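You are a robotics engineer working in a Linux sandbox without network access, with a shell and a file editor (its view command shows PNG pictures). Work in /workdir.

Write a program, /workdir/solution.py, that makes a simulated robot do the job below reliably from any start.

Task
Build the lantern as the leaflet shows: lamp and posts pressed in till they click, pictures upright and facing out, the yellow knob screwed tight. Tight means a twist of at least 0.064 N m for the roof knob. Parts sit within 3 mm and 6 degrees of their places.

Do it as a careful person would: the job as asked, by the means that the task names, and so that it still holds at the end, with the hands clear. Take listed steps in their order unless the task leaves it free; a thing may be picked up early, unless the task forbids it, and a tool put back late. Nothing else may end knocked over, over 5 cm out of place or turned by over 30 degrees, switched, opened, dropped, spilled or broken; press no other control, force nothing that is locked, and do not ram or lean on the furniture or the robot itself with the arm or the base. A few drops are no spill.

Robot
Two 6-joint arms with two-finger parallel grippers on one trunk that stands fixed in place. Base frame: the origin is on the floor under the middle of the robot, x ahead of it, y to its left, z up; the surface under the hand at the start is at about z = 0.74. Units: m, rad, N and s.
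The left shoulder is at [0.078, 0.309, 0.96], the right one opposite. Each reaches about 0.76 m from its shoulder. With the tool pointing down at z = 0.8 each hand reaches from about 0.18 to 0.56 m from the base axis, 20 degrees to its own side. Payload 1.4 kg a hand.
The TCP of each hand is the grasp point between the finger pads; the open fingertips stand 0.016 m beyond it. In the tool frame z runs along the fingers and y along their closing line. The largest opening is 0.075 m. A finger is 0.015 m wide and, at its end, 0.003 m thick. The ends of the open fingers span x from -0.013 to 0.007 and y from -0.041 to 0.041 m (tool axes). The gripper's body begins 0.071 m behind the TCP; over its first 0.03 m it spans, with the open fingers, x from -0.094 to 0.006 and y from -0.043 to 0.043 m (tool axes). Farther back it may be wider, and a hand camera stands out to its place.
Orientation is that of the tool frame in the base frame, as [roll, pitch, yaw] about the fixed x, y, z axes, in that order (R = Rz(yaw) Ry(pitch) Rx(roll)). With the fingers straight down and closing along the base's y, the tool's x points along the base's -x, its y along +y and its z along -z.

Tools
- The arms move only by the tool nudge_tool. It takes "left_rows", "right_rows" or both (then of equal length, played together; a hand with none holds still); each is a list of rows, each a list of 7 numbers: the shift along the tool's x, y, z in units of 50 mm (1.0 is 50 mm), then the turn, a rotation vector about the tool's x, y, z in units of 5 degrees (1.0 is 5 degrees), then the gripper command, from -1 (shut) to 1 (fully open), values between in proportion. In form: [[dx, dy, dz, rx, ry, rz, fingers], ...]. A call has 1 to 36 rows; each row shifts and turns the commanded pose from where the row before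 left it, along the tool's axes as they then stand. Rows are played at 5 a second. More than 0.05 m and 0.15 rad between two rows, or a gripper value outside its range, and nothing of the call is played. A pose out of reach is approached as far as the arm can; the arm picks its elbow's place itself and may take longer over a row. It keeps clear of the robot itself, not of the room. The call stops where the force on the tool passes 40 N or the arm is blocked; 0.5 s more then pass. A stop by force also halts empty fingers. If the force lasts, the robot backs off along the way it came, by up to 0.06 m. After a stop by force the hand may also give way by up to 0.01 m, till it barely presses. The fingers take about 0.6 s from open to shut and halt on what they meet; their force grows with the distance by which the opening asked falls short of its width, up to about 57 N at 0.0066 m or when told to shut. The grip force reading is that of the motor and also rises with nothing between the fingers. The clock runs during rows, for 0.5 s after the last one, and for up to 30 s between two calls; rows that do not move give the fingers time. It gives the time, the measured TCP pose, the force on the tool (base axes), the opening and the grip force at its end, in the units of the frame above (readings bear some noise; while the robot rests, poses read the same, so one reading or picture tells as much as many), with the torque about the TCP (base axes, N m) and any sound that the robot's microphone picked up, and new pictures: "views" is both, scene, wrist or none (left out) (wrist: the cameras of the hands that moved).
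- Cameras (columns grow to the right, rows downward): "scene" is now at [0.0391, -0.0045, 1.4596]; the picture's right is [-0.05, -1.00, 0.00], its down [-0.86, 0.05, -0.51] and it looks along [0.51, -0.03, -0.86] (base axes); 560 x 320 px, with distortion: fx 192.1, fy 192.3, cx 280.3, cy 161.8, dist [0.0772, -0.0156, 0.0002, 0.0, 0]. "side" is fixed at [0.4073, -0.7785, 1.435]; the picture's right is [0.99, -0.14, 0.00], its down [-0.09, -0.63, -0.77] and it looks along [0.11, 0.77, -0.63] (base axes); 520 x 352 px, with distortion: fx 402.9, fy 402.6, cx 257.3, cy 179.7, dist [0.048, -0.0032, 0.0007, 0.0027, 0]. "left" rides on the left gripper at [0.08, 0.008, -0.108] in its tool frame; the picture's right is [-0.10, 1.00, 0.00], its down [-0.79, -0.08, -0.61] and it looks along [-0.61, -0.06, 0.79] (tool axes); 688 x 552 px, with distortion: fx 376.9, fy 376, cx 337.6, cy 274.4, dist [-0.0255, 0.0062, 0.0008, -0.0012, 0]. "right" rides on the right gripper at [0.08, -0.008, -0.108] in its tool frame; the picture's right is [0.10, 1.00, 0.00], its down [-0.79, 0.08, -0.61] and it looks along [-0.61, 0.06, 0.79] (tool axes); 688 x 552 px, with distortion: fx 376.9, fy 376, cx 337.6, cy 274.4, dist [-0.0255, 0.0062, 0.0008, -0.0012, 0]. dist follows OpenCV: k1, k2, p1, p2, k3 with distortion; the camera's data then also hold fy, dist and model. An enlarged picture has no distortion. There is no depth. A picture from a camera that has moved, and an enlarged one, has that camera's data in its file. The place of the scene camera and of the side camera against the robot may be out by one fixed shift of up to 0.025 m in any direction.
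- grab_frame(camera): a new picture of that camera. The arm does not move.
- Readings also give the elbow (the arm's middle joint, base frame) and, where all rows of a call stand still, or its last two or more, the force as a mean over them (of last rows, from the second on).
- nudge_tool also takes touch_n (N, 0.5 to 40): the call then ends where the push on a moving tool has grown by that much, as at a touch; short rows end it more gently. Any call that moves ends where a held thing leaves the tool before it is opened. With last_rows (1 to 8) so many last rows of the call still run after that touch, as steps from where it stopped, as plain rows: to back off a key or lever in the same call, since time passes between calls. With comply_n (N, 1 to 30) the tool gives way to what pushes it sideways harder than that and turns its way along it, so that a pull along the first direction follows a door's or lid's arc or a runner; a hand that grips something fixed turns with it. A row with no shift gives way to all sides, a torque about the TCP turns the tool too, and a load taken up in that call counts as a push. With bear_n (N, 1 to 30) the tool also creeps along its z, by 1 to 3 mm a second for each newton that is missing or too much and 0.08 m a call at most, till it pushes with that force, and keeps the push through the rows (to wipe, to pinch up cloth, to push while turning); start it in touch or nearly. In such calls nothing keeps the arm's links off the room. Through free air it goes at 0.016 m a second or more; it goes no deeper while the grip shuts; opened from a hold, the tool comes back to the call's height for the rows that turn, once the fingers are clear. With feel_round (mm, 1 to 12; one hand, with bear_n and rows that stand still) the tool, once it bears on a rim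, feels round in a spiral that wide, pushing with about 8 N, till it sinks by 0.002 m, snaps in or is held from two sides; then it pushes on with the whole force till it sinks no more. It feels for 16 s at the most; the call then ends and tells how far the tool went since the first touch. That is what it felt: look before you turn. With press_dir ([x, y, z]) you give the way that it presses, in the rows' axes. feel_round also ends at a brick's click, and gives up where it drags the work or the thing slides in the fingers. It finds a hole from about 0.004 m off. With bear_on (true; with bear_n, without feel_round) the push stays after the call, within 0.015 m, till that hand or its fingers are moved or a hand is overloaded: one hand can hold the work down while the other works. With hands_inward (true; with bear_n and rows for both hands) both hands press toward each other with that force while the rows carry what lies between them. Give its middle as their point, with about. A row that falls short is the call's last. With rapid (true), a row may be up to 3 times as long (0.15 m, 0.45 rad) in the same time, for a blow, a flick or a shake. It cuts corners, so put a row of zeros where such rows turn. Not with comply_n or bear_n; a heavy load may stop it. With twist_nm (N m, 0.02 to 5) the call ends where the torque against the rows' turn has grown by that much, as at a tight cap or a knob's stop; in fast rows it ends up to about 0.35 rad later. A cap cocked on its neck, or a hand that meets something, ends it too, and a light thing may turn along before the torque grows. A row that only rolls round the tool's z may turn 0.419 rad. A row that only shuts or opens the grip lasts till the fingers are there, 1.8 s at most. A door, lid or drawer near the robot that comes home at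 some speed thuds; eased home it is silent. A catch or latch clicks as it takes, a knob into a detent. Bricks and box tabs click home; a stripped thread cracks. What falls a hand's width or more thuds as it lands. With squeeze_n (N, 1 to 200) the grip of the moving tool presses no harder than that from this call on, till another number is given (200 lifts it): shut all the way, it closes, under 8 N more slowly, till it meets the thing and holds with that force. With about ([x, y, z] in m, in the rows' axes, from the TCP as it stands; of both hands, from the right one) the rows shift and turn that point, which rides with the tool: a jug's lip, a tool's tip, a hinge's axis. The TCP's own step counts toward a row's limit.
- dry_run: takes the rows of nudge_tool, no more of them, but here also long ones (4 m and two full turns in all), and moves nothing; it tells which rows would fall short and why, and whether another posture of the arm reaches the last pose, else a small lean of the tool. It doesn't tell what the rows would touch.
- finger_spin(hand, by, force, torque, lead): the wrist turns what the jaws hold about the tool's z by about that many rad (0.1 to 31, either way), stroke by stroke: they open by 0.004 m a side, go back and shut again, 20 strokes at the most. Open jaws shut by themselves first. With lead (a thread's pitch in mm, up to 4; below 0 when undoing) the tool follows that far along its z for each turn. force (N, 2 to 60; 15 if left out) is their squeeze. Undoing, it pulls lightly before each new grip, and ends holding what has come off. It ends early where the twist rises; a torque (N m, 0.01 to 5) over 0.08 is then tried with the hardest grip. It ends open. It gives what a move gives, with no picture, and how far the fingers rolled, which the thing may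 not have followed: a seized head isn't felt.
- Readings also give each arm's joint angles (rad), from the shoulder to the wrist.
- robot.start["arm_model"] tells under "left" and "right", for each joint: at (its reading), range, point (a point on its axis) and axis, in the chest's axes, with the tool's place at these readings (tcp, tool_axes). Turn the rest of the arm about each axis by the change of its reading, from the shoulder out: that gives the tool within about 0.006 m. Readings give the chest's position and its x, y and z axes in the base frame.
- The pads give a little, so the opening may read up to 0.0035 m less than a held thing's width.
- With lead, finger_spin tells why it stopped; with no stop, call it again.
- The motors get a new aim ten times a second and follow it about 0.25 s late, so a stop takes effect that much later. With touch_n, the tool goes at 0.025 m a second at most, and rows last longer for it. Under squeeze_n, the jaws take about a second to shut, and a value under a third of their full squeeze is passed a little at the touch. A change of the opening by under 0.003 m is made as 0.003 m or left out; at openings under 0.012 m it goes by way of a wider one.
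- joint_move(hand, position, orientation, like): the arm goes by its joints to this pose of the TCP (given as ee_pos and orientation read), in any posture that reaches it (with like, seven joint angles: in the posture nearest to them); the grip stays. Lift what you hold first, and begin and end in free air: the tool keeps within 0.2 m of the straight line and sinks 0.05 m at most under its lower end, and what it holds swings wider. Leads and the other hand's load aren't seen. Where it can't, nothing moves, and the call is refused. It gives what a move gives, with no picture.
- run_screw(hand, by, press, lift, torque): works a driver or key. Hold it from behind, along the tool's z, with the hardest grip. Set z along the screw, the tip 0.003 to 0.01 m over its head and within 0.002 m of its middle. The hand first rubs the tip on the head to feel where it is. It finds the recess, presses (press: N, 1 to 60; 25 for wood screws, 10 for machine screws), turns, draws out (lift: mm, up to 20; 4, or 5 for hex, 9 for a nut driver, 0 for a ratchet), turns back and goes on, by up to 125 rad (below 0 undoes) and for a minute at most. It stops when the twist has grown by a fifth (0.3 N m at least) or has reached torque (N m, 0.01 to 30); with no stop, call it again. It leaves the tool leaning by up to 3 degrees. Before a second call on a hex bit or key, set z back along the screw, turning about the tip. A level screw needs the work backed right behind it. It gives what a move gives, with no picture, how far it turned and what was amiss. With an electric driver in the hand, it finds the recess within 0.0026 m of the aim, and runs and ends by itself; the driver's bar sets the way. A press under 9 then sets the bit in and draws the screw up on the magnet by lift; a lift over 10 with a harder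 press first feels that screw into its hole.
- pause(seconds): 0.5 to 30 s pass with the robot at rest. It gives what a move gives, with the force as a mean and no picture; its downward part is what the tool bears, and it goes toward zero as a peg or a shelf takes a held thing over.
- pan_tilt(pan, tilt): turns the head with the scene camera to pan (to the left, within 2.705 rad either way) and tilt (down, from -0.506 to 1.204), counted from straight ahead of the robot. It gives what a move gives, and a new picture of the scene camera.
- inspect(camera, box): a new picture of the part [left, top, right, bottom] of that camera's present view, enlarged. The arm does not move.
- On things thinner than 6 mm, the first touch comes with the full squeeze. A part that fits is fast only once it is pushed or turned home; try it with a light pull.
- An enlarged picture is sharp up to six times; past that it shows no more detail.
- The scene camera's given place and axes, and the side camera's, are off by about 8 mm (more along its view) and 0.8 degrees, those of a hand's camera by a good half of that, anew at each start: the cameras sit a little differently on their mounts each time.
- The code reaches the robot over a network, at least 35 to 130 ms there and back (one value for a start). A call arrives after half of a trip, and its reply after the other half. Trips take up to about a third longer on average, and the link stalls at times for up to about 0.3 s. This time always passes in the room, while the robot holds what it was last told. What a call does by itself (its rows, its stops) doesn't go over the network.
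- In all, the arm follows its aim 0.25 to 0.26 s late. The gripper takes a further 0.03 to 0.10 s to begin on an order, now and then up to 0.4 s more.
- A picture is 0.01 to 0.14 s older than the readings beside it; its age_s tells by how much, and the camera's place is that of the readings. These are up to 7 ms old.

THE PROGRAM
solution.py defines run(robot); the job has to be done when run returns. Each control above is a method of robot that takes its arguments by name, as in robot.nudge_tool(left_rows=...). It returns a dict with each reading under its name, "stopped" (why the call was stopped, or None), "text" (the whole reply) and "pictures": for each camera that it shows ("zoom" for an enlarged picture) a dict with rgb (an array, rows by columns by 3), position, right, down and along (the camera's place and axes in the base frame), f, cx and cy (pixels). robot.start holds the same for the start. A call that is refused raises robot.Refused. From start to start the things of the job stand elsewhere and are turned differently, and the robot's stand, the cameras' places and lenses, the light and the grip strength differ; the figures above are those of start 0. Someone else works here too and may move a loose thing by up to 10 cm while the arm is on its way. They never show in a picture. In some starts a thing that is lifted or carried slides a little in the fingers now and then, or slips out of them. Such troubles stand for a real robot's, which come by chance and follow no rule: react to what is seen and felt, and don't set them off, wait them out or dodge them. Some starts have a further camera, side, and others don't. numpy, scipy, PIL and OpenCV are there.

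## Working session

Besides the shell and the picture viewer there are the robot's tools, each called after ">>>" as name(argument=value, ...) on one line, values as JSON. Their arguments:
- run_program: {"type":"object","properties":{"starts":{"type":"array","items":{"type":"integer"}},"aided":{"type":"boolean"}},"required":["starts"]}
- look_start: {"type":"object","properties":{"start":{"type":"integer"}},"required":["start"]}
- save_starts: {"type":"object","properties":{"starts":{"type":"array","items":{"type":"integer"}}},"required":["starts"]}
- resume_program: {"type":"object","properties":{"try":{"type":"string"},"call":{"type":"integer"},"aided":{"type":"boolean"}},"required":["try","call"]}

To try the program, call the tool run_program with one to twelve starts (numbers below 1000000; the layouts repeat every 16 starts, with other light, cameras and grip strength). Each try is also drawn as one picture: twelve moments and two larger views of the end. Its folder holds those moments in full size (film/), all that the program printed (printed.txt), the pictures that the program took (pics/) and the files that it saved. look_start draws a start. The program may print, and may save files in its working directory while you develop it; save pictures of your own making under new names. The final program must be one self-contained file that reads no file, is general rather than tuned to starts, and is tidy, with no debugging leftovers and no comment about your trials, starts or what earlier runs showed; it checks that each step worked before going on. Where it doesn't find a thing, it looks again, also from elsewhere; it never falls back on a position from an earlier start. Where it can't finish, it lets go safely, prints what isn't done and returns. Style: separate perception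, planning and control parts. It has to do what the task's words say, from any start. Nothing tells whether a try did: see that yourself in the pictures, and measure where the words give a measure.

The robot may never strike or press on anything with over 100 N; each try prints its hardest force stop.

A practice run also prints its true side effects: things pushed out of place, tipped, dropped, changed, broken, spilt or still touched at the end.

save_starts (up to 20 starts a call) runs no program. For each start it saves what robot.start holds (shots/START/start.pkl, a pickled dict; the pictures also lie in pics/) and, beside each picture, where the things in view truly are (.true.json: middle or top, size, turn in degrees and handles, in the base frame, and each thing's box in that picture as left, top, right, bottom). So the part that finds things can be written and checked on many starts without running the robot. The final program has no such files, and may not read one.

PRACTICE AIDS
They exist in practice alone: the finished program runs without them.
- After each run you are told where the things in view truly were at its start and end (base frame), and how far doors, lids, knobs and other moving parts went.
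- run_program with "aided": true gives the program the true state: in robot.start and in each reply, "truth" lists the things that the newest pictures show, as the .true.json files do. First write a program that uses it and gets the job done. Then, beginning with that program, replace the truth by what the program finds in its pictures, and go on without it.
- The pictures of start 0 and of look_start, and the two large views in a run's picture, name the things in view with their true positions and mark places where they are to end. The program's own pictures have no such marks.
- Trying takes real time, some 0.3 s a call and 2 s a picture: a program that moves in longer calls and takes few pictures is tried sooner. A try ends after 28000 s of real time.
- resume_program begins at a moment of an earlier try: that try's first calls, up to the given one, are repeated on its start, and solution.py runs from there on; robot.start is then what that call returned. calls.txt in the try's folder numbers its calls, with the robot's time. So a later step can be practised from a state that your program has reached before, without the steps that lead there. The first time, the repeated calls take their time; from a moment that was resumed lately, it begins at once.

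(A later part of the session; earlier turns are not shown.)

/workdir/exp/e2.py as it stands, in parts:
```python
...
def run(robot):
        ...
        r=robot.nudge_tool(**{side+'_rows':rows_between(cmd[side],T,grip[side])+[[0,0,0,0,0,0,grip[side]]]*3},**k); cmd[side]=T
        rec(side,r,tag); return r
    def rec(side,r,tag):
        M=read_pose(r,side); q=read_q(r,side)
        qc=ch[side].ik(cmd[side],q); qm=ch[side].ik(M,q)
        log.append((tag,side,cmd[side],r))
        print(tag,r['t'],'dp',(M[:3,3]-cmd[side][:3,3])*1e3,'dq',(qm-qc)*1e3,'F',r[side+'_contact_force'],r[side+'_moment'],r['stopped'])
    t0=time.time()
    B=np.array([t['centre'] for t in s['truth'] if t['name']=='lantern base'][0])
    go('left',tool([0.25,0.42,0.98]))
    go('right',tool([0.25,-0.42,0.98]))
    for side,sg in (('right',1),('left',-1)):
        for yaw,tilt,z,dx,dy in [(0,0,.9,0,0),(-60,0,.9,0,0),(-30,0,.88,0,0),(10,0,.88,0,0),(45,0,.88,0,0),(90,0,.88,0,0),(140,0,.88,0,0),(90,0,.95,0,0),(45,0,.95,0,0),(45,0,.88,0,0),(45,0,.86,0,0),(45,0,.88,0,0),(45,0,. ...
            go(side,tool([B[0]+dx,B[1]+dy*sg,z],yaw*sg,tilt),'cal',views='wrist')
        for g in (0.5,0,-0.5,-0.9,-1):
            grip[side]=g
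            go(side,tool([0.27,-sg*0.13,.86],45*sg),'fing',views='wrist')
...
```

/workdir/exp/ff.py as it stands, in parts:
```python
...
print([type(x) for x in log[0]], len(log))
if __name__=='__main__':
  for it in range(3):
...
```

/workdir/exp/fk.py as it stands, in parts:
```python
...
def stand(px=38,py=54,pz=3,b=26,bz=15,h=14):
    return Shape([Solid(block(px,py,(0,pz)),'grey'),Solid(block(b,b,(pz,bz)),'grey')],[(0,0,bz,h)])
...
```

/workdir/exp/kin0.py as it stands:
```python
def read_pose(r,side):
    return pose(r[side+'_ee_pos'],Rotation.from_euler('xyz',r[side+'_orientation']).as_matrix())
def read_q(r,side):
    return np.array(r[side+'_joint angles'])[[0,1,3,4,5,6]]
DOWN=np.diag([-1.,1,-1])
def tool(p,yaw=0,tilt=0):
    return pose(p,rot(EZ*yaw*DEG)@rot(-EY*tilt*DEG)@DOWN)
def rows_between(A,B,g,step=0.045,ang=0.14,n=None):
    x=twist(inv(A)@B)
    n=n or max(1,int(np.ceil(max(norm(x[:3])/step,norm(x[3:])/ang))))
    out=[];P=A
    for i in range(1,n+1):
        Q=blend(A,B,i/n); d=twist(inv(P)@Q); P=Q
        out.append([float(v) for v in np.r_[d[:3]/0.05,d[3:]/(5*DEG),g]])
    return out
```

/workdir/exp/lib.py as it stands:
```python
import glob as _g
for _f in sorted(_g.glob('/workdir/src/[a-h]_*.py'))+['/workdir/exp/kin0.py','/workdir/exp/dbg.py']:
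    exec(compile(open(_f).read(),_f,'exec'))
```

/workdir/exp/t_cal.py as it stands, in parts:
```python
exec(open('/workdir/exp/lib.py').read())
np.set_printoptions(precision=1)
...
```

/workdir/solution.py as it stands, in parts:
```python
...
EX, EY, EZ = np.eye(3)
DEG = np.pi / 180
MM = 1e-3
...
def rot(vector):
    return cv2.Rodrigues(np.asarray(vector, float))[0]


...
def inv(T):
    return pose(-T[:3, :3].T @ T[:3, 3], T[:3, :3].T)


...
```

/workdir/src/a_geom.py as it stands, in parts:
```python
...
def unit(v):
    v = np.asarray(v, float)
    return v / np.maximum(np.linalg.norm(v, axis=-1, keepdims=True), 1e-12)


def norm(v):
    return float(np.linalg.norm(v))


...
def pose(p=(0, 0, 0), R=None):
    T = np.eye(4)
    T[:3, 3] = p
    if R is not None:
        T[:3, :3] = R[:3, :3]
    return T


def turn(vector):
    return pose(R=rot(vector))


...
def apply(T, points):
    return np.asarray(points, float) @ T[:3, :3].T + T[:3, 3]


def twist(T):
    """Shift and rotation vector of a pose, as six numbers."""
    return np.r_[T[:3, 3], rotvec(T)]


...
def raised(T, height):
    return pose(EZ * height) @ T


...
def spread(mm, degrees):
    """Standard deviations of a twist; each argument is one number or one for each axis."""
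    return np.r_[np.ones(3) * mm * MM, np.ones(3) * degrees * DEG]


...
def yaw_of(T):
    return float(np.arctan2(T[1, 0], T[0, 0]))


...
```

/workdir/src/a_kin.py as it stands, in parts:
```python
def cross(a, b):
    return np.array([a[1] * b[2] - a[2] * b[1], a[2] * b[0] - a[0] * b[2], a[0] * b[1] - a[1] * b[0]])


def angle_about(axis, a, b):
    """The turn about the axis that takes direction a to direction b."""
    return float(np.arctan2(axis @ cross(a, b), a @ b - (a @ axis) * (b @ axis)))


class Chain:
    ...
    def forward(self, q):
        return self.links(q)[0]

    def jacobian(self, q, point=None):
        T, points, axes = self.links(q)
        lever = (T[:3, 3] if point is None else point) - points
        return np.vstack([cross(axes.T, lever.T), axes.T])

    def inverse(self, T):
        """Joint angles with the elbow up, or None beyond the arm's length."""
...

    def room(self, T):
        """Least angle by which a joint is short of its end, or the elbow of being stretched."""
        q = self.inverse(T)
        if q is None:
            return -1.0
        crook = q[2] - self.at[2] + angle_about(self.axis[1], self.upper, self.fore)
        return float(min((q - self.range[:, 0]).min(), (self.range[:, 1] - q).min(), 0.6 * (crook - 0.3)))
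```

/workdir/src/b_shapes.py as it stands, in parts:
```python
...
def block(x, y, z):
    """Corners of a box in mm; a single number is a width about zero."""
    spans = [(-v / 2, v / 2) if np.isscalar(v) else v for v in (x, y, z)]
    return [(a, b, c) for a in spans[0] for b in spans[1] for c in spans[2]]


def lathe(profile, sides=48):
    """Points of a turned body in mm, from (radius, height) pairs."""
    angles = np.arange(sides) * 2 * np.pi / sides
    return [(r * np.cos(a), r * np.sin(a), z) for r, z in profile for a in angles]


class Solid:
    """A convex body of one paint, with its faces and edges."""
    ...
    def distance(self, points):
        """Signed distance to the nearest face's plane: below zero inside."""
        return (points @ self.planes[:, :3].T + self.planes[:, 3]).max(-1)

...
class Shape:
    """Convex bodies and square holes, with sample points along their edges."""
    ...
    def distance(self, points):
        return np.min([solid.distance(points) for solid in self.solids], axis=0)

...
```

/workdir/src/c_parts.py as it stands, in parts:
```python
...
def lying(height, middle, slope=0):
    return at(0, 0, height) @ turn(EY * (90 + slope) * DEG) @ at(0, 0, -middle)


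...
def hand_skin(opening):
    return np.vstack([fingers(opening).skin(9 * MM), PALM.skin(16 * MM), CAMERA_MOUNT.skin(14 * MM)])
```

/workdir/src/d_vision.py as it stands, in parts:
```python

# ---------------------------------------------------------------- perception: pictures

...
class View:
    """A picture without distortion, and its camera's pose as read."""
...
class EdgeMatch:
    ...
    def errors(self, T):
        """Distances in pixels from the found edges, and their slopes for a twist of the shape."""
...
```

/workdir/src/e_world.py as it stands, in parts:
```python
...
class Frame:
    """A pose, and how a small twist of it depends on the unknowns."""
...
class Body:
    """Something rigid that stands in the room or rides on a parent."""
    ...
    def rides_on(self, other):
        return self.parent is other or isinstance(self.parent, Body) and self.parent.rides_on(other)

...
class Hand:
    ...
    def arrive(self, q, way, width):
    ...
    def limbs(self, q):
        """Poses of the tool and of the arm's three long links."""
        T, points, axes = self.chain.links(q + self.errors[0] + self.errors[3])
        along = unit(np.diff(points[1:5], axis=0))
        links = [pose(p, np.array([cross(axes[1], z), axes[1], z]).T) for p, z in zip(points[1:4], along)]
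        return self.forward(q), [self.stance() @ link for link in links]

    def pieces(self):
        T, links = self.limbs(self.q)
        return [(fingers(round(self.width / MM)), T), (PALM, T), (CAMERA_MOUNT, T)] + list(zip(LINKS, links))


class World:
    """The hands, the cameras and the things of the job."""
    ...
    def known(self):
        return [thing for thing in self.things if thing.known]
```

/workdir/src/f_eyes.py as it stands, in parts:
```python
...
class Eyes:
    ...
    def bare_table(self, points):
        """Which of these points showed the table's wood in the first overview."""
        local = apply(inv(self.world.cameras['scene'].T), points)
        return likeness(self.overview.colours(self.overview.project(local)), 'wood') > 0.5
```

```bash
cd /workdir && python - <<'E'
s=open('/workdir/src/a_kin.py').read()
i=s.index('    def room(')
s=s[:i]+'''    def room(self, q):
        """Least angle by which a joint is short of its end, or the elbow of being stretched."""
        crook = q[2] - self.at[2] + angle_about(self.axis[1], self.upper, self.fore)
        return float(min((q - self.range[:, 0]).min(), (self.range[:, 1] - q).min(), 0.6 * (crook - 0.25)))
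'''
open('/workdir/src/a_kin.py','w').write(s)
E
cat > src/g_plan.py <<'E'


# ---------------------------------------------------------------- planning

class Setback(Exception):
    """A step went wrong in a way that may be put right by trying again."""


ROBOT_STAND = Shape([Solid(block((-150, 165), 860, (0, 900))), Solid(block((-100, 10), 100, (900, 1500)))])
LINK_SKINS = [link.skin(45 * MM) for link in LINKS]
APPROACH = 45 * MM
HOVER = 14 * MM


def opening_for(kind):
    return kind.width + 14


def is_upright(T):
    return T[2, 2] > 0.8


class Space:
    """The room round one hand as it stands now."""

    def __init__(self, world, hand, without=()):
        self.hand = hand
        placed = [(thing.kind.bulk, thing.T) for thing in world.known() if thing not in without]
        placed += [piece for other in world.hands.values() if other is not hand for piece in other.pieces()]
        self.obstacles = [(shape, inv(T), apply(T, shape.middle)) for shape, T in placed + [(ROBOT_STAND, np.eye(4))]]

    def gaps(self, points, horizon=0.06):
        """How far each point is from the table and from all things."""
        gap = np.minimum(points[:, 2] - TABLE, horizon)
        for shape, back, middle in self.obstacles:
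            near = ((points - middle) ** 2).sum(1) < (shape.radius + horizon) ** 2
            if near.any():
                gap[near] = np.minimum(gap[near], shape.distance(apply(back, points[near])))
        return gap

    def slack(self, q, opening, load=np.zeros((0, 3)), margin=2 * MM):
        """The arm's clearance as a share of what it needs, which grows away from the fingertips."""
        T, links = self.hand.limbs(q)
        skin = hand_skin(round(opening))
        arm = np.vstack([apply(link, points) for link, points in zip(links[1:], LINK_SKINS[1:])])
        need = margin + np.r_[0.045 * np.linalg.norm(skin - FINGER_END.mean(0), axis=1), np.zeros(len(load)),
                              np.full(len(arm), 12 * MM)]
        return float((self.gaps(np.vstack([apply(T, skin), apply(T, load), arm])) / need).min())

    def room(self, q):
        chain = self.hand.chain
        return -1.0 if q is None else min(chain.room(q), chain.room(q + self.hand.errors[0]) + 0.02)

    def cost(self, T, opening, rise):
        """How awkward it is to work at T and to come down to it from that high; infinite if it can't be done."""
        postures = [self.hand.inverse(T), self.hand.inverse(raised(T, rise))]
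        room = min(map(self.room, postures))
        if room < 0.04:
            return np.inf
        slack = min(self.slack(q, opening) for q in postures)
        return 0.1 / room + 1 / slack ** 3 if slack > 0.95 else np.inf

    def lifted(self, q, height, inward=0.0):
        """A posture like q with the hand at least that high and drawn in that far."""
        chain = self.hand.chain
        p = chain.forward(q)[:3, 3]
        target = np.r_[p[:2] - inward * unit((p - chain.foot)[:2]), max(height, p[2])]
        for _ in range(8):
            miss = np.clip(target - chain.forward(q)[:3, 3], -0.05, 0.05)
            rows = chain.jacobian(q) * np.array([1, 1, 1, 0.1, 0.1, 0.1])[:, None]
            q = q + np.linalg.solve(rows.T @ rows + 1e-3 * np.eye(6), rows[:3].T @ miss)
            q = np.clip(q, chain.range[:, 0] + 0.12, chain.range[:, 1] - 0.12)
        return q

    def route(self, start, goal, opening, load, margin):
        """Postures to pass on the way from start to goal."""
        ends = [(self.hand.forward(q), 0.8 * self.slack(q, opening, load, margin) - 0.1) for q in (start, goal)]

        def clear(a, b):
            steps = int(abs(b - a).max() / 0.04) + 2
            for s in np.random.default_rng(0).permutation(steps) + 1:
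                q = a + (b - a) * s / steps
                T = self.hand.forward(q)
                need = min([1.0] + [slack + distance_between(T, end) / 0.05 for end, slack in ends])
                if self.slack(q, opening, load, margin) < need:
                    return False
            return True

        low = min(end[2, 3] for end, _ in ends)
        ways = [[]] + [[(start, low + rise, inward), (goal, low + rise, inward)]
                       for inward in (0, 0.08, 0.16) for rise in np.arange(0.03, 0.32, 0.04)]
        ways += [[(start, low + rise, 0), (start, low + rise, 0.12), (goal, low + rise, 0.12), (goal, low + rise, 0)]
                 for rise in np.arange(0.05, 0.36, 0.05)]
        for way in ways:
            path = [start] + [self.lifted(*via) for via in way] + [goal]
            if all(clear(a, b) for a, b in zip(path, path[1:])):
                return path[1:]
        raise Setback('no free way for the %s arm' % self.hand.side)


def distance_between(A, B):
    step = twist(inv(A) @ B)
    return norm(step[:3]) + 0.1 * norm(step[3:])


def grasps(kind, T):
    """Tool poses that take a part at T, each with its tilt; below zero the camera's side is down."""
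    axis = T[:3, 2]
    if is_upright(T):
        closings = [T[:3, :3] @ rot(EZ * k * 2 * np.pi / kind.sides) @ EY for k in range(kind.sides)]
        down, tilts = -axis, (-40, -30, -20, -10, 0, 10, 20)
    else:
        across = unit(cross(EZ, axis))
        closings, down, tilts = [across, -across], cross(across, axis), (-52, -47, -35, -20, 0, 15, 30, 35)
    for y, tilt in product(closings, tilts):
        z = rot(y * tilt * DEG) @ down
        R = np.array([cross(y, z), y, z]).T
        end = FINGER_END @ R.T
        p = T[:3, 3] + axis * (kind.floor * MM - (end @ axis).min())
        if not is_upright(T):
            yield pose(p + down * (kind.bite * MM - (end @ down).max()), R), tilt
            continue
        side = cross(y, down)
        tool = pose(p - side * (R @ PAD @ side), R)
        if kind is PANEL:
            tool = pose(side * (8 + 0.4 * tilt) * MM) @ tool
        yield tool, tilt


def leans(kind, tool):
    """A grasp, and for a panel also with the lean that its slot allows, which lengthens the reach."""
    return [(tool @ turn(EX * lean * DEG), abs(lean) / 4) for lean in ((0, -4, 4) if kind is PANEL else (0,))]


def setting(kind, goal, hold):
    """The tool pose that brings a held part to its goal; the knob may be let go leaning, as it rights itself."""
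    tool = goal @ inv(hold)
    if kind is KNOB and is_upright(goal):
        tilt = angle_about(tool[:3, 1], -EZ, tool[:3, 2])
        lean = np.clip(np.clip(tilt, -47 * DEG, 30 * DEG) - tilt, -14 * DEG, 14 * DEG)
        pivot = pose(goal[:3, 3])
        tool = raised(pivot @ turn(tool[:3, 1] * lean) @ inv(pivot) @ tool, abs(lean) * kind.width / 2 * MM)
    return tool


@dataclass
class Move:
    """One hand takes a part by a grasp and brings it to a goal."""
    cost: float = np.inf
    hand: Hand = None
    grasp: np.ndarray = None
    goal: np.ndarray = None
    final: bool = True


def cheapest(moves):
    return min(moves, key=lambda move: move.cost, default=Move())


class Transfer:
    """Plans how to bring a part to one of its goals, by way of another resting place if need be."""

    def __init__(self, world, thing, goals, rise):
        self.thing, self.kind, self.goals, self.rise = thing, thing.kind, goals, max(rise + HOVER, 30 * MM)
        load = [other for other in world.known() if other is thing or other.rides_on(thing)]
        self.spaces = {hand: Space(world, hand, load) for hand in world.hands.values()}
        self.endings = {}

    def ending(self, hand, hold):
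        """The best goal for a part held that way."""
        key = hand.side, (hold.round(3) + 0.0).tobytes()
        if key not in self.endings:
            tools = [(setting(self.kind, goal, hold), goal) for goal in self.goals]
            self.endings[key] = cheapest(
                Move(self.spaces[hand].cost(tool, self.kind.width + 10, self.rise), hand, None, goal)
                for tool, goal in tools if tool[2, 2] < -0.45)
        return self.endings[key]

    def direct(self, T):
        moves = []
        for (hand, space), (tool, tilt) in product(self.spaces.items(), grasps(self.kind, T)):
            end = self.ending(hand, inv(tool) @ T)
            if np.isfinite(end.cost):
                moves += [Move(end.cost + space.cost(grasp, opening_for(self.kind), APPROACH) + extra
                               + abs(tilt - self.kind.tilt) / (40 if is_upright(T) else 150), hand, grasp, end.goal)
                          for grasp, extra in leans(self.kind, tool)]
        return cheapest(moves)


class Planner:
    """Chooses grasps, resting places, viewpoints and the building site."""

    def __init__(self, world, bare_table):
        self.world, self.bare_table = world, bare_table

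    def free_spots(self, load, radius, count=10):
        """Well spread, roomy spots on the table that one of the arms reaches with ease."""
        grid = np.array([(x, y, TABLE) for x in np.arange(0.24, 0.54, 0.02) for y in np.arange(-0.56, 0.57, 0.02)])
        ring = np.array(lathe([(radius / MM + 20, 0), (radius / MM / 2, 0)], 12)) * MM
        grid = grid[self.bare_table(grid[:, None] + ring).all(1)]
        gap = np.full(len(grid), radius + 0.08)
        for thing in self.world.known():
            if thing not in load:
                gap = np.minimum(gap, flat_distance(grid, thing))
        reach = np.min([abs(np.linalg.norm((grid - hand.chain.foot)[:, :2], axis=1) - 0.35)
                        for hand in self.world.hands.values()], axis=0)
        merit = np.where(gap > radius + 15 * MM, gap - 0.4 * reach - 0.03 * abs(grid[:, 1]), -np.inf)
        spots = []
        while len(spots) < count and np.isfinite(merit).any():
            spots.append(grid[merit.argmax()])
            merit[np.linalg.norm(grid - spots[-1], axis=1) < 0.075] = -np.inf
        return spots

    def resting_places(self, thing, way=None, turns=12):
        """Poses on the free table for a part that rests in the given way, or as it does now."""
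        if way is None:
            way = pose([*-thing.middle[:2], -TABLE]) @ thing.T
        radius = np.linalg.norm(apply(way, thing.kind.bulk.corners)[:, :2], axis=1).max()
        return [pose(spot) @ turn(EZ * k * 2 * np.pi / turns) @ way
                for spot in self.free_spots([thing], radius) for k in range(turns)]

    def next_move(self, thing, goals, rise=0.0):
        """The first move of the best way to one of the goals."""
        onward = Transfer(self.world, thing, goals, rise)
        best = onward.direct(thing.T)
        if best.cost > 4 and thing.parent is None:
            stages = self.resting_places(thing)
            if thing.kind is LAMP and self.world.stand.known:
                stages += [self.world.stand.T @ STAND.slots[0] @ quarter for quarter in QUARTERS]
            stages = sorted(((onward.direct(T).cost, T) for T in stages), key=lambda stage: stage[0])
            for cost, T in stages:
                if cost + 2.5 >= best.cost:
                    break
                first = Transfer(self.world, thing, [T], 0.0).direct(thing.T)
                best = cheapest([best, Move(first.cost + cost + 0.5, first.hand, first.grasp, T, False)])
        if not np.isfinite(best.cost):
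            raise Setback('no way to bring the %s to its place' % thing.kind.name)
        return best

    def viewpoints(self, hand, point, margin, ranges=(0.24, 0.32, 0.42)):
        """Free postures from which the hand's camera sees a point above its fingertips."""
        space, mount = Space(self.world, hand), self.world.cameras[hand.side].local
        bearing = np.arctan2(*(point - hand.chain.foot)[1::-1])
        postures = []
        for yaw, tilt, bank in product((-80, -40, 0, 40, 80), (5, 25, 45, 60), (-20, 0, 20)):
            R = rot(EZ * bearing) @ rot(-EY * tilt * DEG) @ rot(EX * bank * DEG) @ rot(EZ * yaw * DEG) @ DOWN
            for far in ranges:
                q = hand.inverse(pose(point - R @ apply(mount, far * unit([0, -0.36, 1])), R))
                if space.room(q) > 0.15 and space.slack(q, 75, margin=margin) > 1:
                    postures.append(q)
                    break
        return postures


DOWN = np.diag([-1.0, 1.0, -1.0])


def flat_distance(points, thing):
    """Distance of points from a thing's outline on the table."""
    edges = ConvexHull(apply(thing.T, thing.kind.bulk.corners)[:, :2]).equations
    return (points[..., :2] @ edges[:, :2].T + edges[:, 2]).max(-1)


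def parking(hand, bearing=None):
    """The tool pose in which a hand waits: drawn in, high and swung to its own side."""
    bearing = np.sign(hand.chain.foot[1]) * 45 * DEG if bearing is None else bearing
    return pose([*hand.chain.foot[:2], 0], rot(EZ * bearing)) @ pose([0.25, 0, 1.02], rot(-EY * 15 * DEG) @ DOWN)


def post_seats():
    return [at(a * CORNER, b * CORNER, 0) for a, b in ((1, 1), (-1, 1), (-1, -1), (1, -1))]


def panel_seats():
    """A panel's picture faces along its y, so outward in these seats."""
    return [quarter @ at(0, CORNER, 0) for quarter in QUARTERS]


ROOF_SEAT = at(0, 0, POST_HEIGHT - SKIRT)
KNOB_SEAT = at(0, 0, BOSS)
E
cat > exp/tw.py <<'E'
exec(open('/workdir/exp/lib.py').read())
LEAF={0:(.73,-.1,-72),3:(.73,-.14,-97),5:(.70,.03,-90),6:(.69,.04,-88),7:(.7,.03,-90),10:(.7,-.15,-88),11:(.69,-.25,-80)}
def truth_world(k):
    s=pickle.load(open(f'/workdir/shots/{k}/start.pkl','rb')); w=World(s); th={}
    for f in glob.glob(f'/workdir/shots/{k}/pics/*.true.json'):
        for t in json.load(open(f))['things']: th[t['name'],tuple(t['centre'])]=t
    g=lambda n:[t for (m,_),t in th.items() if m==n]
    def put(b,c,yaw,way=None): b.put(Frame(pose([c[0],c[1],TABLE],rot(EZ*yaw*DEG))@(b.kind.rests[0] if way is None else way))); b.known=True
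    for b,n in ((w.base,'lantern base'),(w.roof,'lantern roof')): t=g(n)[0]; put(b,t['centre'],t['yaw'])
    t=g('candle lamp')[0]; put(w.lamp,t['centre'],t['yaw'],lying(18.2,17))
    t=g('roof knob')[0]; put(w.knob,t['centre'],t['yaw'],lying(12.3,17))
    L=g('leaflet'); c=(*L[0]['centre'][:2],L[0]['yaw']) if L else LEAF[k]; put(w.leaflet,c,c[2]+90,at(-96,0,0))
    for rack,parts,n in ((w.post_rack,w.posts,'corner post'),(w.panel_rack,w.panels,'picture panel')):
        C=np.array([t['centre'] for t in g(n)]); 
        if len(C)<4: print('only',len(C),n)
        put(rack,(C.min(0)+C.max(0))/2,0)
        for p,sl in zip(parts,rack.kind.slots): p.put(Frame(sl),rack); p.known=True
    put(w.stand,w.post_rack.T[:2,3]+(-.1,-.06),0)
    for side,h in w.hands.items():
        w.cameras[side]=Body(w.belief,inv(read_pose(s,side))@View(side,s['pictures'][side]).pose,spread(1,1),h)
        h.errors[0,3]=-.04; h.arrive(h.inverse(parking(h)),np.zeros(6),.075)
    return w,Planner(w,lambda p:(p[...,0]>.225)&(p[...,1]<.42))
def show(m,w=None):
    if m.hand is None: return 'none'
    g=m.grasp; return '%s c=%.1f tilt %.0f yaw %.0f -> %s %.0f %s'%(m.hand.side,m.cost,angle_about(g[:3,1],-EZ,g[:3,2])/DEG,np.arctan2(-g[0,1],g[1,1])/DEG,m.goal[:3,3],yaw_of(m.goal)/DEG,'' if m.final else 'STAGE')
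if __name__=='__main__':
  for k in range(16):
    w,pl=truth_world(k)
    for th,goals in ((w.lamp,lambda:[w.base.T@q for q in QUARTERS]),(w.knob,lambda:pl.resting_places(w.knob,np.eye(4)))):
        for i in range(3):
            t=time.time()
            try: m=pl.next_move(th,goals())
            except Setback as e: print(k,e); break
            print(k,th.kind.name,show(m),'%.1fs'%(time.time()-t)); th.put(Frame(m.goal))
            if m.final: break
E
export OMP_NUM_THREADS=1 OPENBLAS_NUM_THREADS=1; time python exp/tw.py
```

```text
0 lamp left c=1.3 tilt 35 yaw -130 -> [ 0.39 -0.09  0.77] -37  0.1s
0 knob left c=0.9 tilt -47 yaw -32 -> [0.32 0.16 0.74] 60  1.8s
1 lamp left c=2.1 tilt 0 yaw 90 -> [0.36 0.38 0.76] -90 STAGE 1.4s
1 lamp left c=1.3 tilt 35 yaw -90 -> [0.39 0.   0.77] -18  0.0s
1 no way to bring the knob to its place
2 lamp right c=3.4 tilt -20 yaw 89 -> [ 0.31 -0.55  0.76] -151 STAGE 2.0s
2 lamp right c=1.4 tilt 35 yaw -151 -> [ 0.34 -0.03  0.77] 54  0.1s
2 no way to bring the knob to its place
3 lamp right c=2.7 tilt -0 yaw -29 -> [ 0.35 -0.37  0.76] -119 STAGE 1.1s
3 lamp right c=1.4 tilt 35 yaw -119 -> [0.37 0.25 0.77] 87  0.0s
3 knob left c=0.9 tilt -47 yaw -58 -> [0.4  0.38 0.74] -60  1.8s
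4 lamp left c=2.3 tilt -20 yaw -38 -> [0.33 0.34 0.76] 112 STAGE 0.9s
4 lamp left c=1.3 tilt 35 yaw 112 -> [ 0.46 -0.05  0.77] -18  0.0s
4 knob right c=2.1 tilt -20 yaw 59 -> [ 0.37 -0.17  0.75] 119 STAGE 3.1s
4 knob right c=0.7 tilt 30 yaw 119 -> [0.26 0.12 0.74] 90  1.9s
5 lamp left c=1.4 tilt 35 yaw 127 -> [ 0.45 -0.02  0.77] -25  0.0s
5 knob left c=2.8 tilt -0 yaw 58 -> [0.36 0.26 0.75] 88 STAGE 3.1s
5 knob left c=0.7 tilt 30 yaw 88 -> [ 0.34 -0.1   0.74] -60  1.9s
6 lamp left c=5.3 tilt -52 yaw 69 -> [0.43 0.11 0.75] -90 STAGE 0.5s
6 lamp left c=1.6 tilt -30 yaw -0 -> [ 0.49 -0.05  0.77] -171  0.3s
6 knob right c=2.3 tilt 30 yaw -93 -> [0.32 0.12 0.74] 60  1.9s
7 lamp left c=2.3 tilt -20 yaw 45 -> [ 0.35 -0.11  0.76] 135 STAGE 1.4s
7 lamp right c=1.3 tilt 35 yaw 135 -> [ 0.42 -0.    0.77] 73  0.1s
7 knob left c=1.9 tilt -47 yaw -100 -> [0.36 0.3  0.74] -90  1.8s
8 lamp right c=2.7 tilt -35 yaw 86 -> [ 0.27 -0.49  0.76] 56 STAGE 1.3s
8 lamp right c=1.3 tilt 35 yaw 56 -> [ 0.33 -0.02  0.77] 112  0.1s
8 knob right c=2.5 tilt -0 yaw 3 -> [ 0.37 -0.38  0.75] -117 STAGE 2.7s
8 knob right c=0.8 tilt 30 yaw -117 -> [ 0.44 -0.44  0.74] 30  1.7s
9 no way to bring the lamp to its place
9 knob left c=2.4 tilt -20 yaw -37 -> [0.36 0.26 0.75] 83 STAGE 3.0s
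9 knob left c=0.8 tilt 30 yaw 83 -> [ 0.36 -0.1   0.74] 0  1.5s
10 lamp right c=1.6 tilt -47 yaw -3 -> [ 0.38 -0.1   0.77] -58  0.0s
10 knob left c=1.9 tilt -0 yaw 44 -> [0.3  0.18 0.75] 74 STAGE 2.8s
10 knob left c=0.7 tilt 30 yaw 74 -> [0.48 0.38 0.74] -30  1.7s
11 lamp right c=3.2 tilt 15 yaw -17 -> [0.28 0.02 0.76] 73 STAGE 2.5s
11 lamp left c=1.7 tilt 35 yaw 73 -> [ 0.47 -0.21  0.77] -48  0.0s
11 knob right c=1.0 tilt 30 yaw -30 -> [0.36 0.12 0.74] 60  2.1s
12 no way to bring the lamp to its place
12 knob right c=2.0 tilt -0 yaw -14 -> [ 0.33 -0.53  0.75] -134 STAGE 3.0s
12 knob right c=0.8 tilt 30 yaw -134 -> [0.28 0.1  0.74] 90  1.8s
13 lamp left c=2.6 tilt -20 yaw -81 -> [0.32 0.38 0.76] -81 STAGE 1.2s
13 lamp left c=1.3 tilt 35 yaw -81 -> [ 0.38 -0.08  0.77] -19  0.0s
13 knob left c=1.8 tilt -0 yaw -14 -> [0.32 0.34 0.75] 106 STAGE 2.9s
13 knob left c=0.8 tilt 30 yaw 106 -> [0.46 0.32 0.74] -60  1.8s
14 no way to bring the lamp to its place
14 knob right c=2.6 tilt -35 yaw 126 -> [ 0.35 -0.5   0.75] 66 STAGE 2.8s
14 knob right c=0.8 tilt 30 yaw 66 -> [ 0.46 -0.4   0.74] 30  1.7s
15 lamp left c=2.1 tilt -0 yaw -46 -> [0.36 0.34 0.76] 104 STAGE 1.1s
15 lamp left c=1.3 tilt 35 yaw 104 -> [ 0.48 -0.01  0.77] -39  0.0s
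15 no way to bring the knob to its place
real	1m25.432s
user	1m24.978s
sys	0m0.201s
```

```bash
cd /workdir && ls -la . src exp && wc -l src/*.py && cat src/a_geom.py src/a_kin.py
```

```text
.:
total 56
drwxr-xr-x  8 agent agent  4096 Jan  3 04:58 .
drwxr-xr-x 22 root  root   4096 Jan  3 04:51 ..
drwxr-xr-x  2 agent agent  4096 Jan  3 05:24 exp
-rw-r--r--  1 agent agent   619 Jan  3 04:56 mont.py
drwxr-xr-x  2 agent agent  4096 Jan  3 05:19 pics
drwxr-xr-x 13 agent agent  4096 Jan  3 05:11 runs
drwxr-xr-x 18 agent agent  4096 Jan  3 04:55 shots
-rw-r--r--  1 agent agent 20359 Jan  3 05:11 solution.py
drwxr-xr-x  2 agent agent  4096 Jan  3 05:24 src
drwxr-xr-x  3 agent agent  4096 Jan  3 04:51 start0

exp:
total 96
drwxr-xr-x 2 agent agent 4096 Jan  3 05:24 .
drwxr-xr-x 8 agent agent 4096 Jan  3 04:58 ..
-rw-r--r-- 1 agent agent 1987 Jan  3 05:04 arm.py
-rw-r--r-- 1 agent agent 1065 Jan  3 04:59 colors.py
-rw-r--r-- 1 agent agent 2785 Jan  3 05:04 dbg.py
-rw-r--r-- 1 agent agent 1352 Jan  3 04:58 e1.py
-rw-r--r-- 1 agent agent 2032 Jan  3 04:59 e2.py
-rw-r--r-- 1 agent agent 1387 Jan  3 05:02 e3.py
-rw-r--r-- 1 agent agent  920 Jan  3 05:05 e4.py
-rw-r--r-- 1 agent agent 3450 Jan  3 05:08 e5.py
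-rw-r--r-- 1 agent agent 1987 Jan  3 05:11 e6.py
-rw-r--r-- 1 agent agent 1007 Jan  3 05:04 fb.py
-rw-r--r-- 1 agent agent 3513 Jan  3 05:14 fd.py
-rw-r--r-- 1 agent agent 1506 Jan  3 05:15 ff.py
-rw-r--r-- 1 agent agent 3114 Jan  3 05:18 ff2.py
-rw-r--r-- 1 agent agent 1181 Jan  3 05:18 fk.py
-rw-r--r-- 1 agent agent 2006 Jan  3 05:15 fr.py
-rw-r--r-- 1 agent agent  617 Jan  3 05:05 k.py
-rw-r--r-- 1 agent agent  633 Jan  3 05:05 kin0.py
-rw-r--r-- 1 agent agent  164 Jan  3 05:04 lib.py
-rw-r--r-- 1 agent agent 1648 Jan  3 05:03 meas.py
-rw-r--r-- 1 agent agent  736 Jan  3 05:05 p4.py
-rw-r--r-- 1 agent agent 1082 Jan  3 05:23 t_cal.py
-rw-r--r-- 1 agent agent 2362 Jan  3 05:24 tw.py

src:
total 80
drwxr-xr-x 2 agent agent  4096 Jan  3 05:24 .
drwxr-xr-x 8 agent agent  4096 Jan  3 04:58 ..
-rw-r--r-- 1 agent agent  1907 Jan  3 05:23 a_geom.py
-rw-r--r-- 1 agent agent  3536 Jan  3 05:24 a_kin.py
-rw-r--r-- 1 agent agent  5423 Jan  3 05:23 b_shapes.py
-rw-r--r-- 1 agent agent  6627 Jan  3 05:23 c_parts.py
-rw-r--r-- 1 agent agent 10650 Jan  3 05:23 d_vision.py
-rw-r--r-- 1 agent agent  8092 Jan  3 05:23 e_world.py
-rw-r--r-- 1 agent agent 11743 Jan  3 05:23 f_eyes.py
-rw-r--r-- 1 agent agent 12955 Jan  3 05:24 g_plan.py
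   92 src/a_geom.py
   69 src/a_kin.py
  116 src/b_shapes.py
  127 src/c_parts.py
  201 src/d_vision.py
  203 src/e_world.py
  219 src/f_eyes.py
  280 src/g_plan.py
 1307 total
"""Builds the picture lantern: lamp, posts, panels, roof and knob, in the leaflet's order."""
from dataclasses import dataclass
from functools import lru_cache
from itertools import product

import cv2
import numpy as np
from scipy.spatial import ConvexHull
from scipy.spatial.transform import Rotation

EX, EY, EZ = np.eye(3)
DEG = np.pi / 180
MM = 1e-3


# ---------------------------------------------------------------- geometry

def unit(v):
    v = np.asarray(v, float)
    return v / np.maximum(np.linalg.norm(v, axis=-1, keepdims=True), 1e-12)


def norm(v):
    return float(np.linalg.norm(v))


def wrap(angle, period=2 * np.pi):
    return (angle + period / 2) % period - period / 2


def rot(vector):
    return cv2.Rodrigues(np.asarray(vector, float))[0]


def rotvec(R):
    return Rotation.from_matrix(R[:3, :3]).as_rotvec()


def pose(p=(0, 0, 0), R=None):
    T = np.eye(4)
    T[:3, 3] = p
    if R is not None:
        T[:3, :3] = R[:3, :3]
    return T


def turn(vector):
    return pose(R=rot(vector))


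def inv(T):
    return pose(-T[:3, :3].T @ T[:3, 3], T[:3, :3].T)


def apply(T, points):
    return np.asarray(points, float) @ T[:3, :3].T + T[:3, 3]


def twist(T):
    """Shift and rotation vector of a pose, as six numbers."""
    return np.r_[T[:3, 3], rotvec(T)]


def untwist(x):
    return pose(x[:3], rot(x[3:]))


def raised(T, height):
    return pose(EZ * height) @ T


def adjoint(T):
    A = np.kron(np.eye(2), T[:3, :3])
    A[:3, 3:] = cross(T[:3, 3], T[:3, :3])
    return A


def spread(mm, degrees):
    """Standard deviations of a twist; each argument is one number or one for each axis."""
    return np.r_[np.ones(3) * mm * MM, np.ones(3) * degrees * DEG]


def blend(A, B, s):
    return A @ untwist(s * twist(inv(A) @ B))


def yaw_of(T):
    return float(np.arctan2(T[1, 0], T[0, 0]))


def tilt_of(T):
    return float(np.arccos(np.clip(T[2, 2], -1, 1)))


def cross(a, b):
    return np.array([a[1] * b[2] - a[2] * b[1], a[2] * b[0] - a[0] * b[2], a[0] * b[1] - a[1] * b[0]])


def angle_about(axis, a, b):
    """The turn about the axis that takes direction a to direction b."""
    return float(np.arctan2(axis @ cross(a, b), a @ b - (a @ axis) * (b @ axis)))


class Chain:
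    """Kinematics of one arm: a turning foot, three parallel hinges and a two-joint wrist."""

    def __init__(self, model, chest):
        live = [k for k, (low, high) in enumerate(model['range']) if high > low]
        self.at, self.range = np.array(model['at'])[live], np.array(model['range'])[live]
        self.point = apply(chest, np.array(model['point'])[live])
        self.axis = unit(np.array(model['axis'])[live]) @ chest[:3, :3].T
        self.tool = chest @ pose(model['tcp'], Rotation.from_matrix(np.array(model['tool_axes']).T).as_matrix())
        self.wrist = self.point[5] + self.axis[5] * ((self.point[4] - self.point[5]) @ self.axis[5])
        self.wrist_in_tool = apply(inv(self.tool), self.wrist)
        self.roll_in_tool = self.tool[:3, :3].T @ self.axis[5]
        self.upper, self.fore = self.point[2] - self.point[1], self.point[3] - self.point[2]
        self.foot = self.point[0]

    def links(self, q):
        """Tool pose, joint points and joint axes at these angles."""
        R, p, points, axes = np.eye(3), np.zeros(3), [], []
        for point, axis, angle in zip(self.point, self.axis, q - self.at):
            points.append(R @ point + p)
            axes.append(R @ axis)
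            R = R @ rot(axis * angle)
            p = points[-1] - R @ point
        return pose(p, R) @ self.tool, np.array(points), np.array(axes)

    def forward(self, q):
        return self.links(q)[0]

    def jacobian(self, q, point=None):
        T, points, axes = self.links(q)
        lever = (T[:3, 3] if point is None else point) - points
        return np.vstack([cross(axes.T, lever.T), axes.T])

    def inverse(self, T):
        """Joint angles with the elbow up, or None beyond the arm's length."""
        wrist, roll = apply(T, self.wrist_in_tool), T[:3, :3] @ self.roll_in_tool
        swing = angle_about(self.axis[0], self.wrist - self.foot, wrist - self.foot)
        R = rot(self.axis[0] * swing)
        hinge = R @ self.axis[1]
        bend = unit(cross(hinge, roll)) * np.sign(cross(self.axis[1], self.axis[5]) @ self.axis[4])
        pitch = angle_about(hinge, R @ self.axis[4], bend)
        hand = rot(hinge * pitch) @ R
        span = wrist - hand @ (self.wrist - self.point[3]) - self.foot - R @ (self.point[1] - self.foot)
        a, b, c = norm(self.upper), norm(self.fore), norm(span)
        if not abs(a - b) < c < a + b:
            return None
        upper = rot(-hinge * np.arccos((a * a + c * c - b * b) / (2 * a * c))) @ span * a / c
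        lift = angle_about(hinge, R @ self.upper, upper)
        fore = angle_about(hinge, R @ self.fore, span - upper)
        side = angle_about(bend, hand @ self.axis[5], roll)
        spin = angle_about(roll, rot(bend * side) @ hand @ self.tool[:3, 0], T[:3, 0])
        middle = self.range.mean(1)
        return middle + wrap(self.at + [swing, lift, fore - lift, pitch - fore, side, spin] - middle)

    def room(self, q):
        """Least angle by which a joint is short of its end, or the elbow of being stretched."""
        crook = q[2] - self.at[2] + angle_about(self.axis[1], self.upper, self.fore)
        return float(min((q - self.range[:, 0]).min(), (self.range[:, 1] - q).min(), 0.6 * (crook - 0.25)))
```

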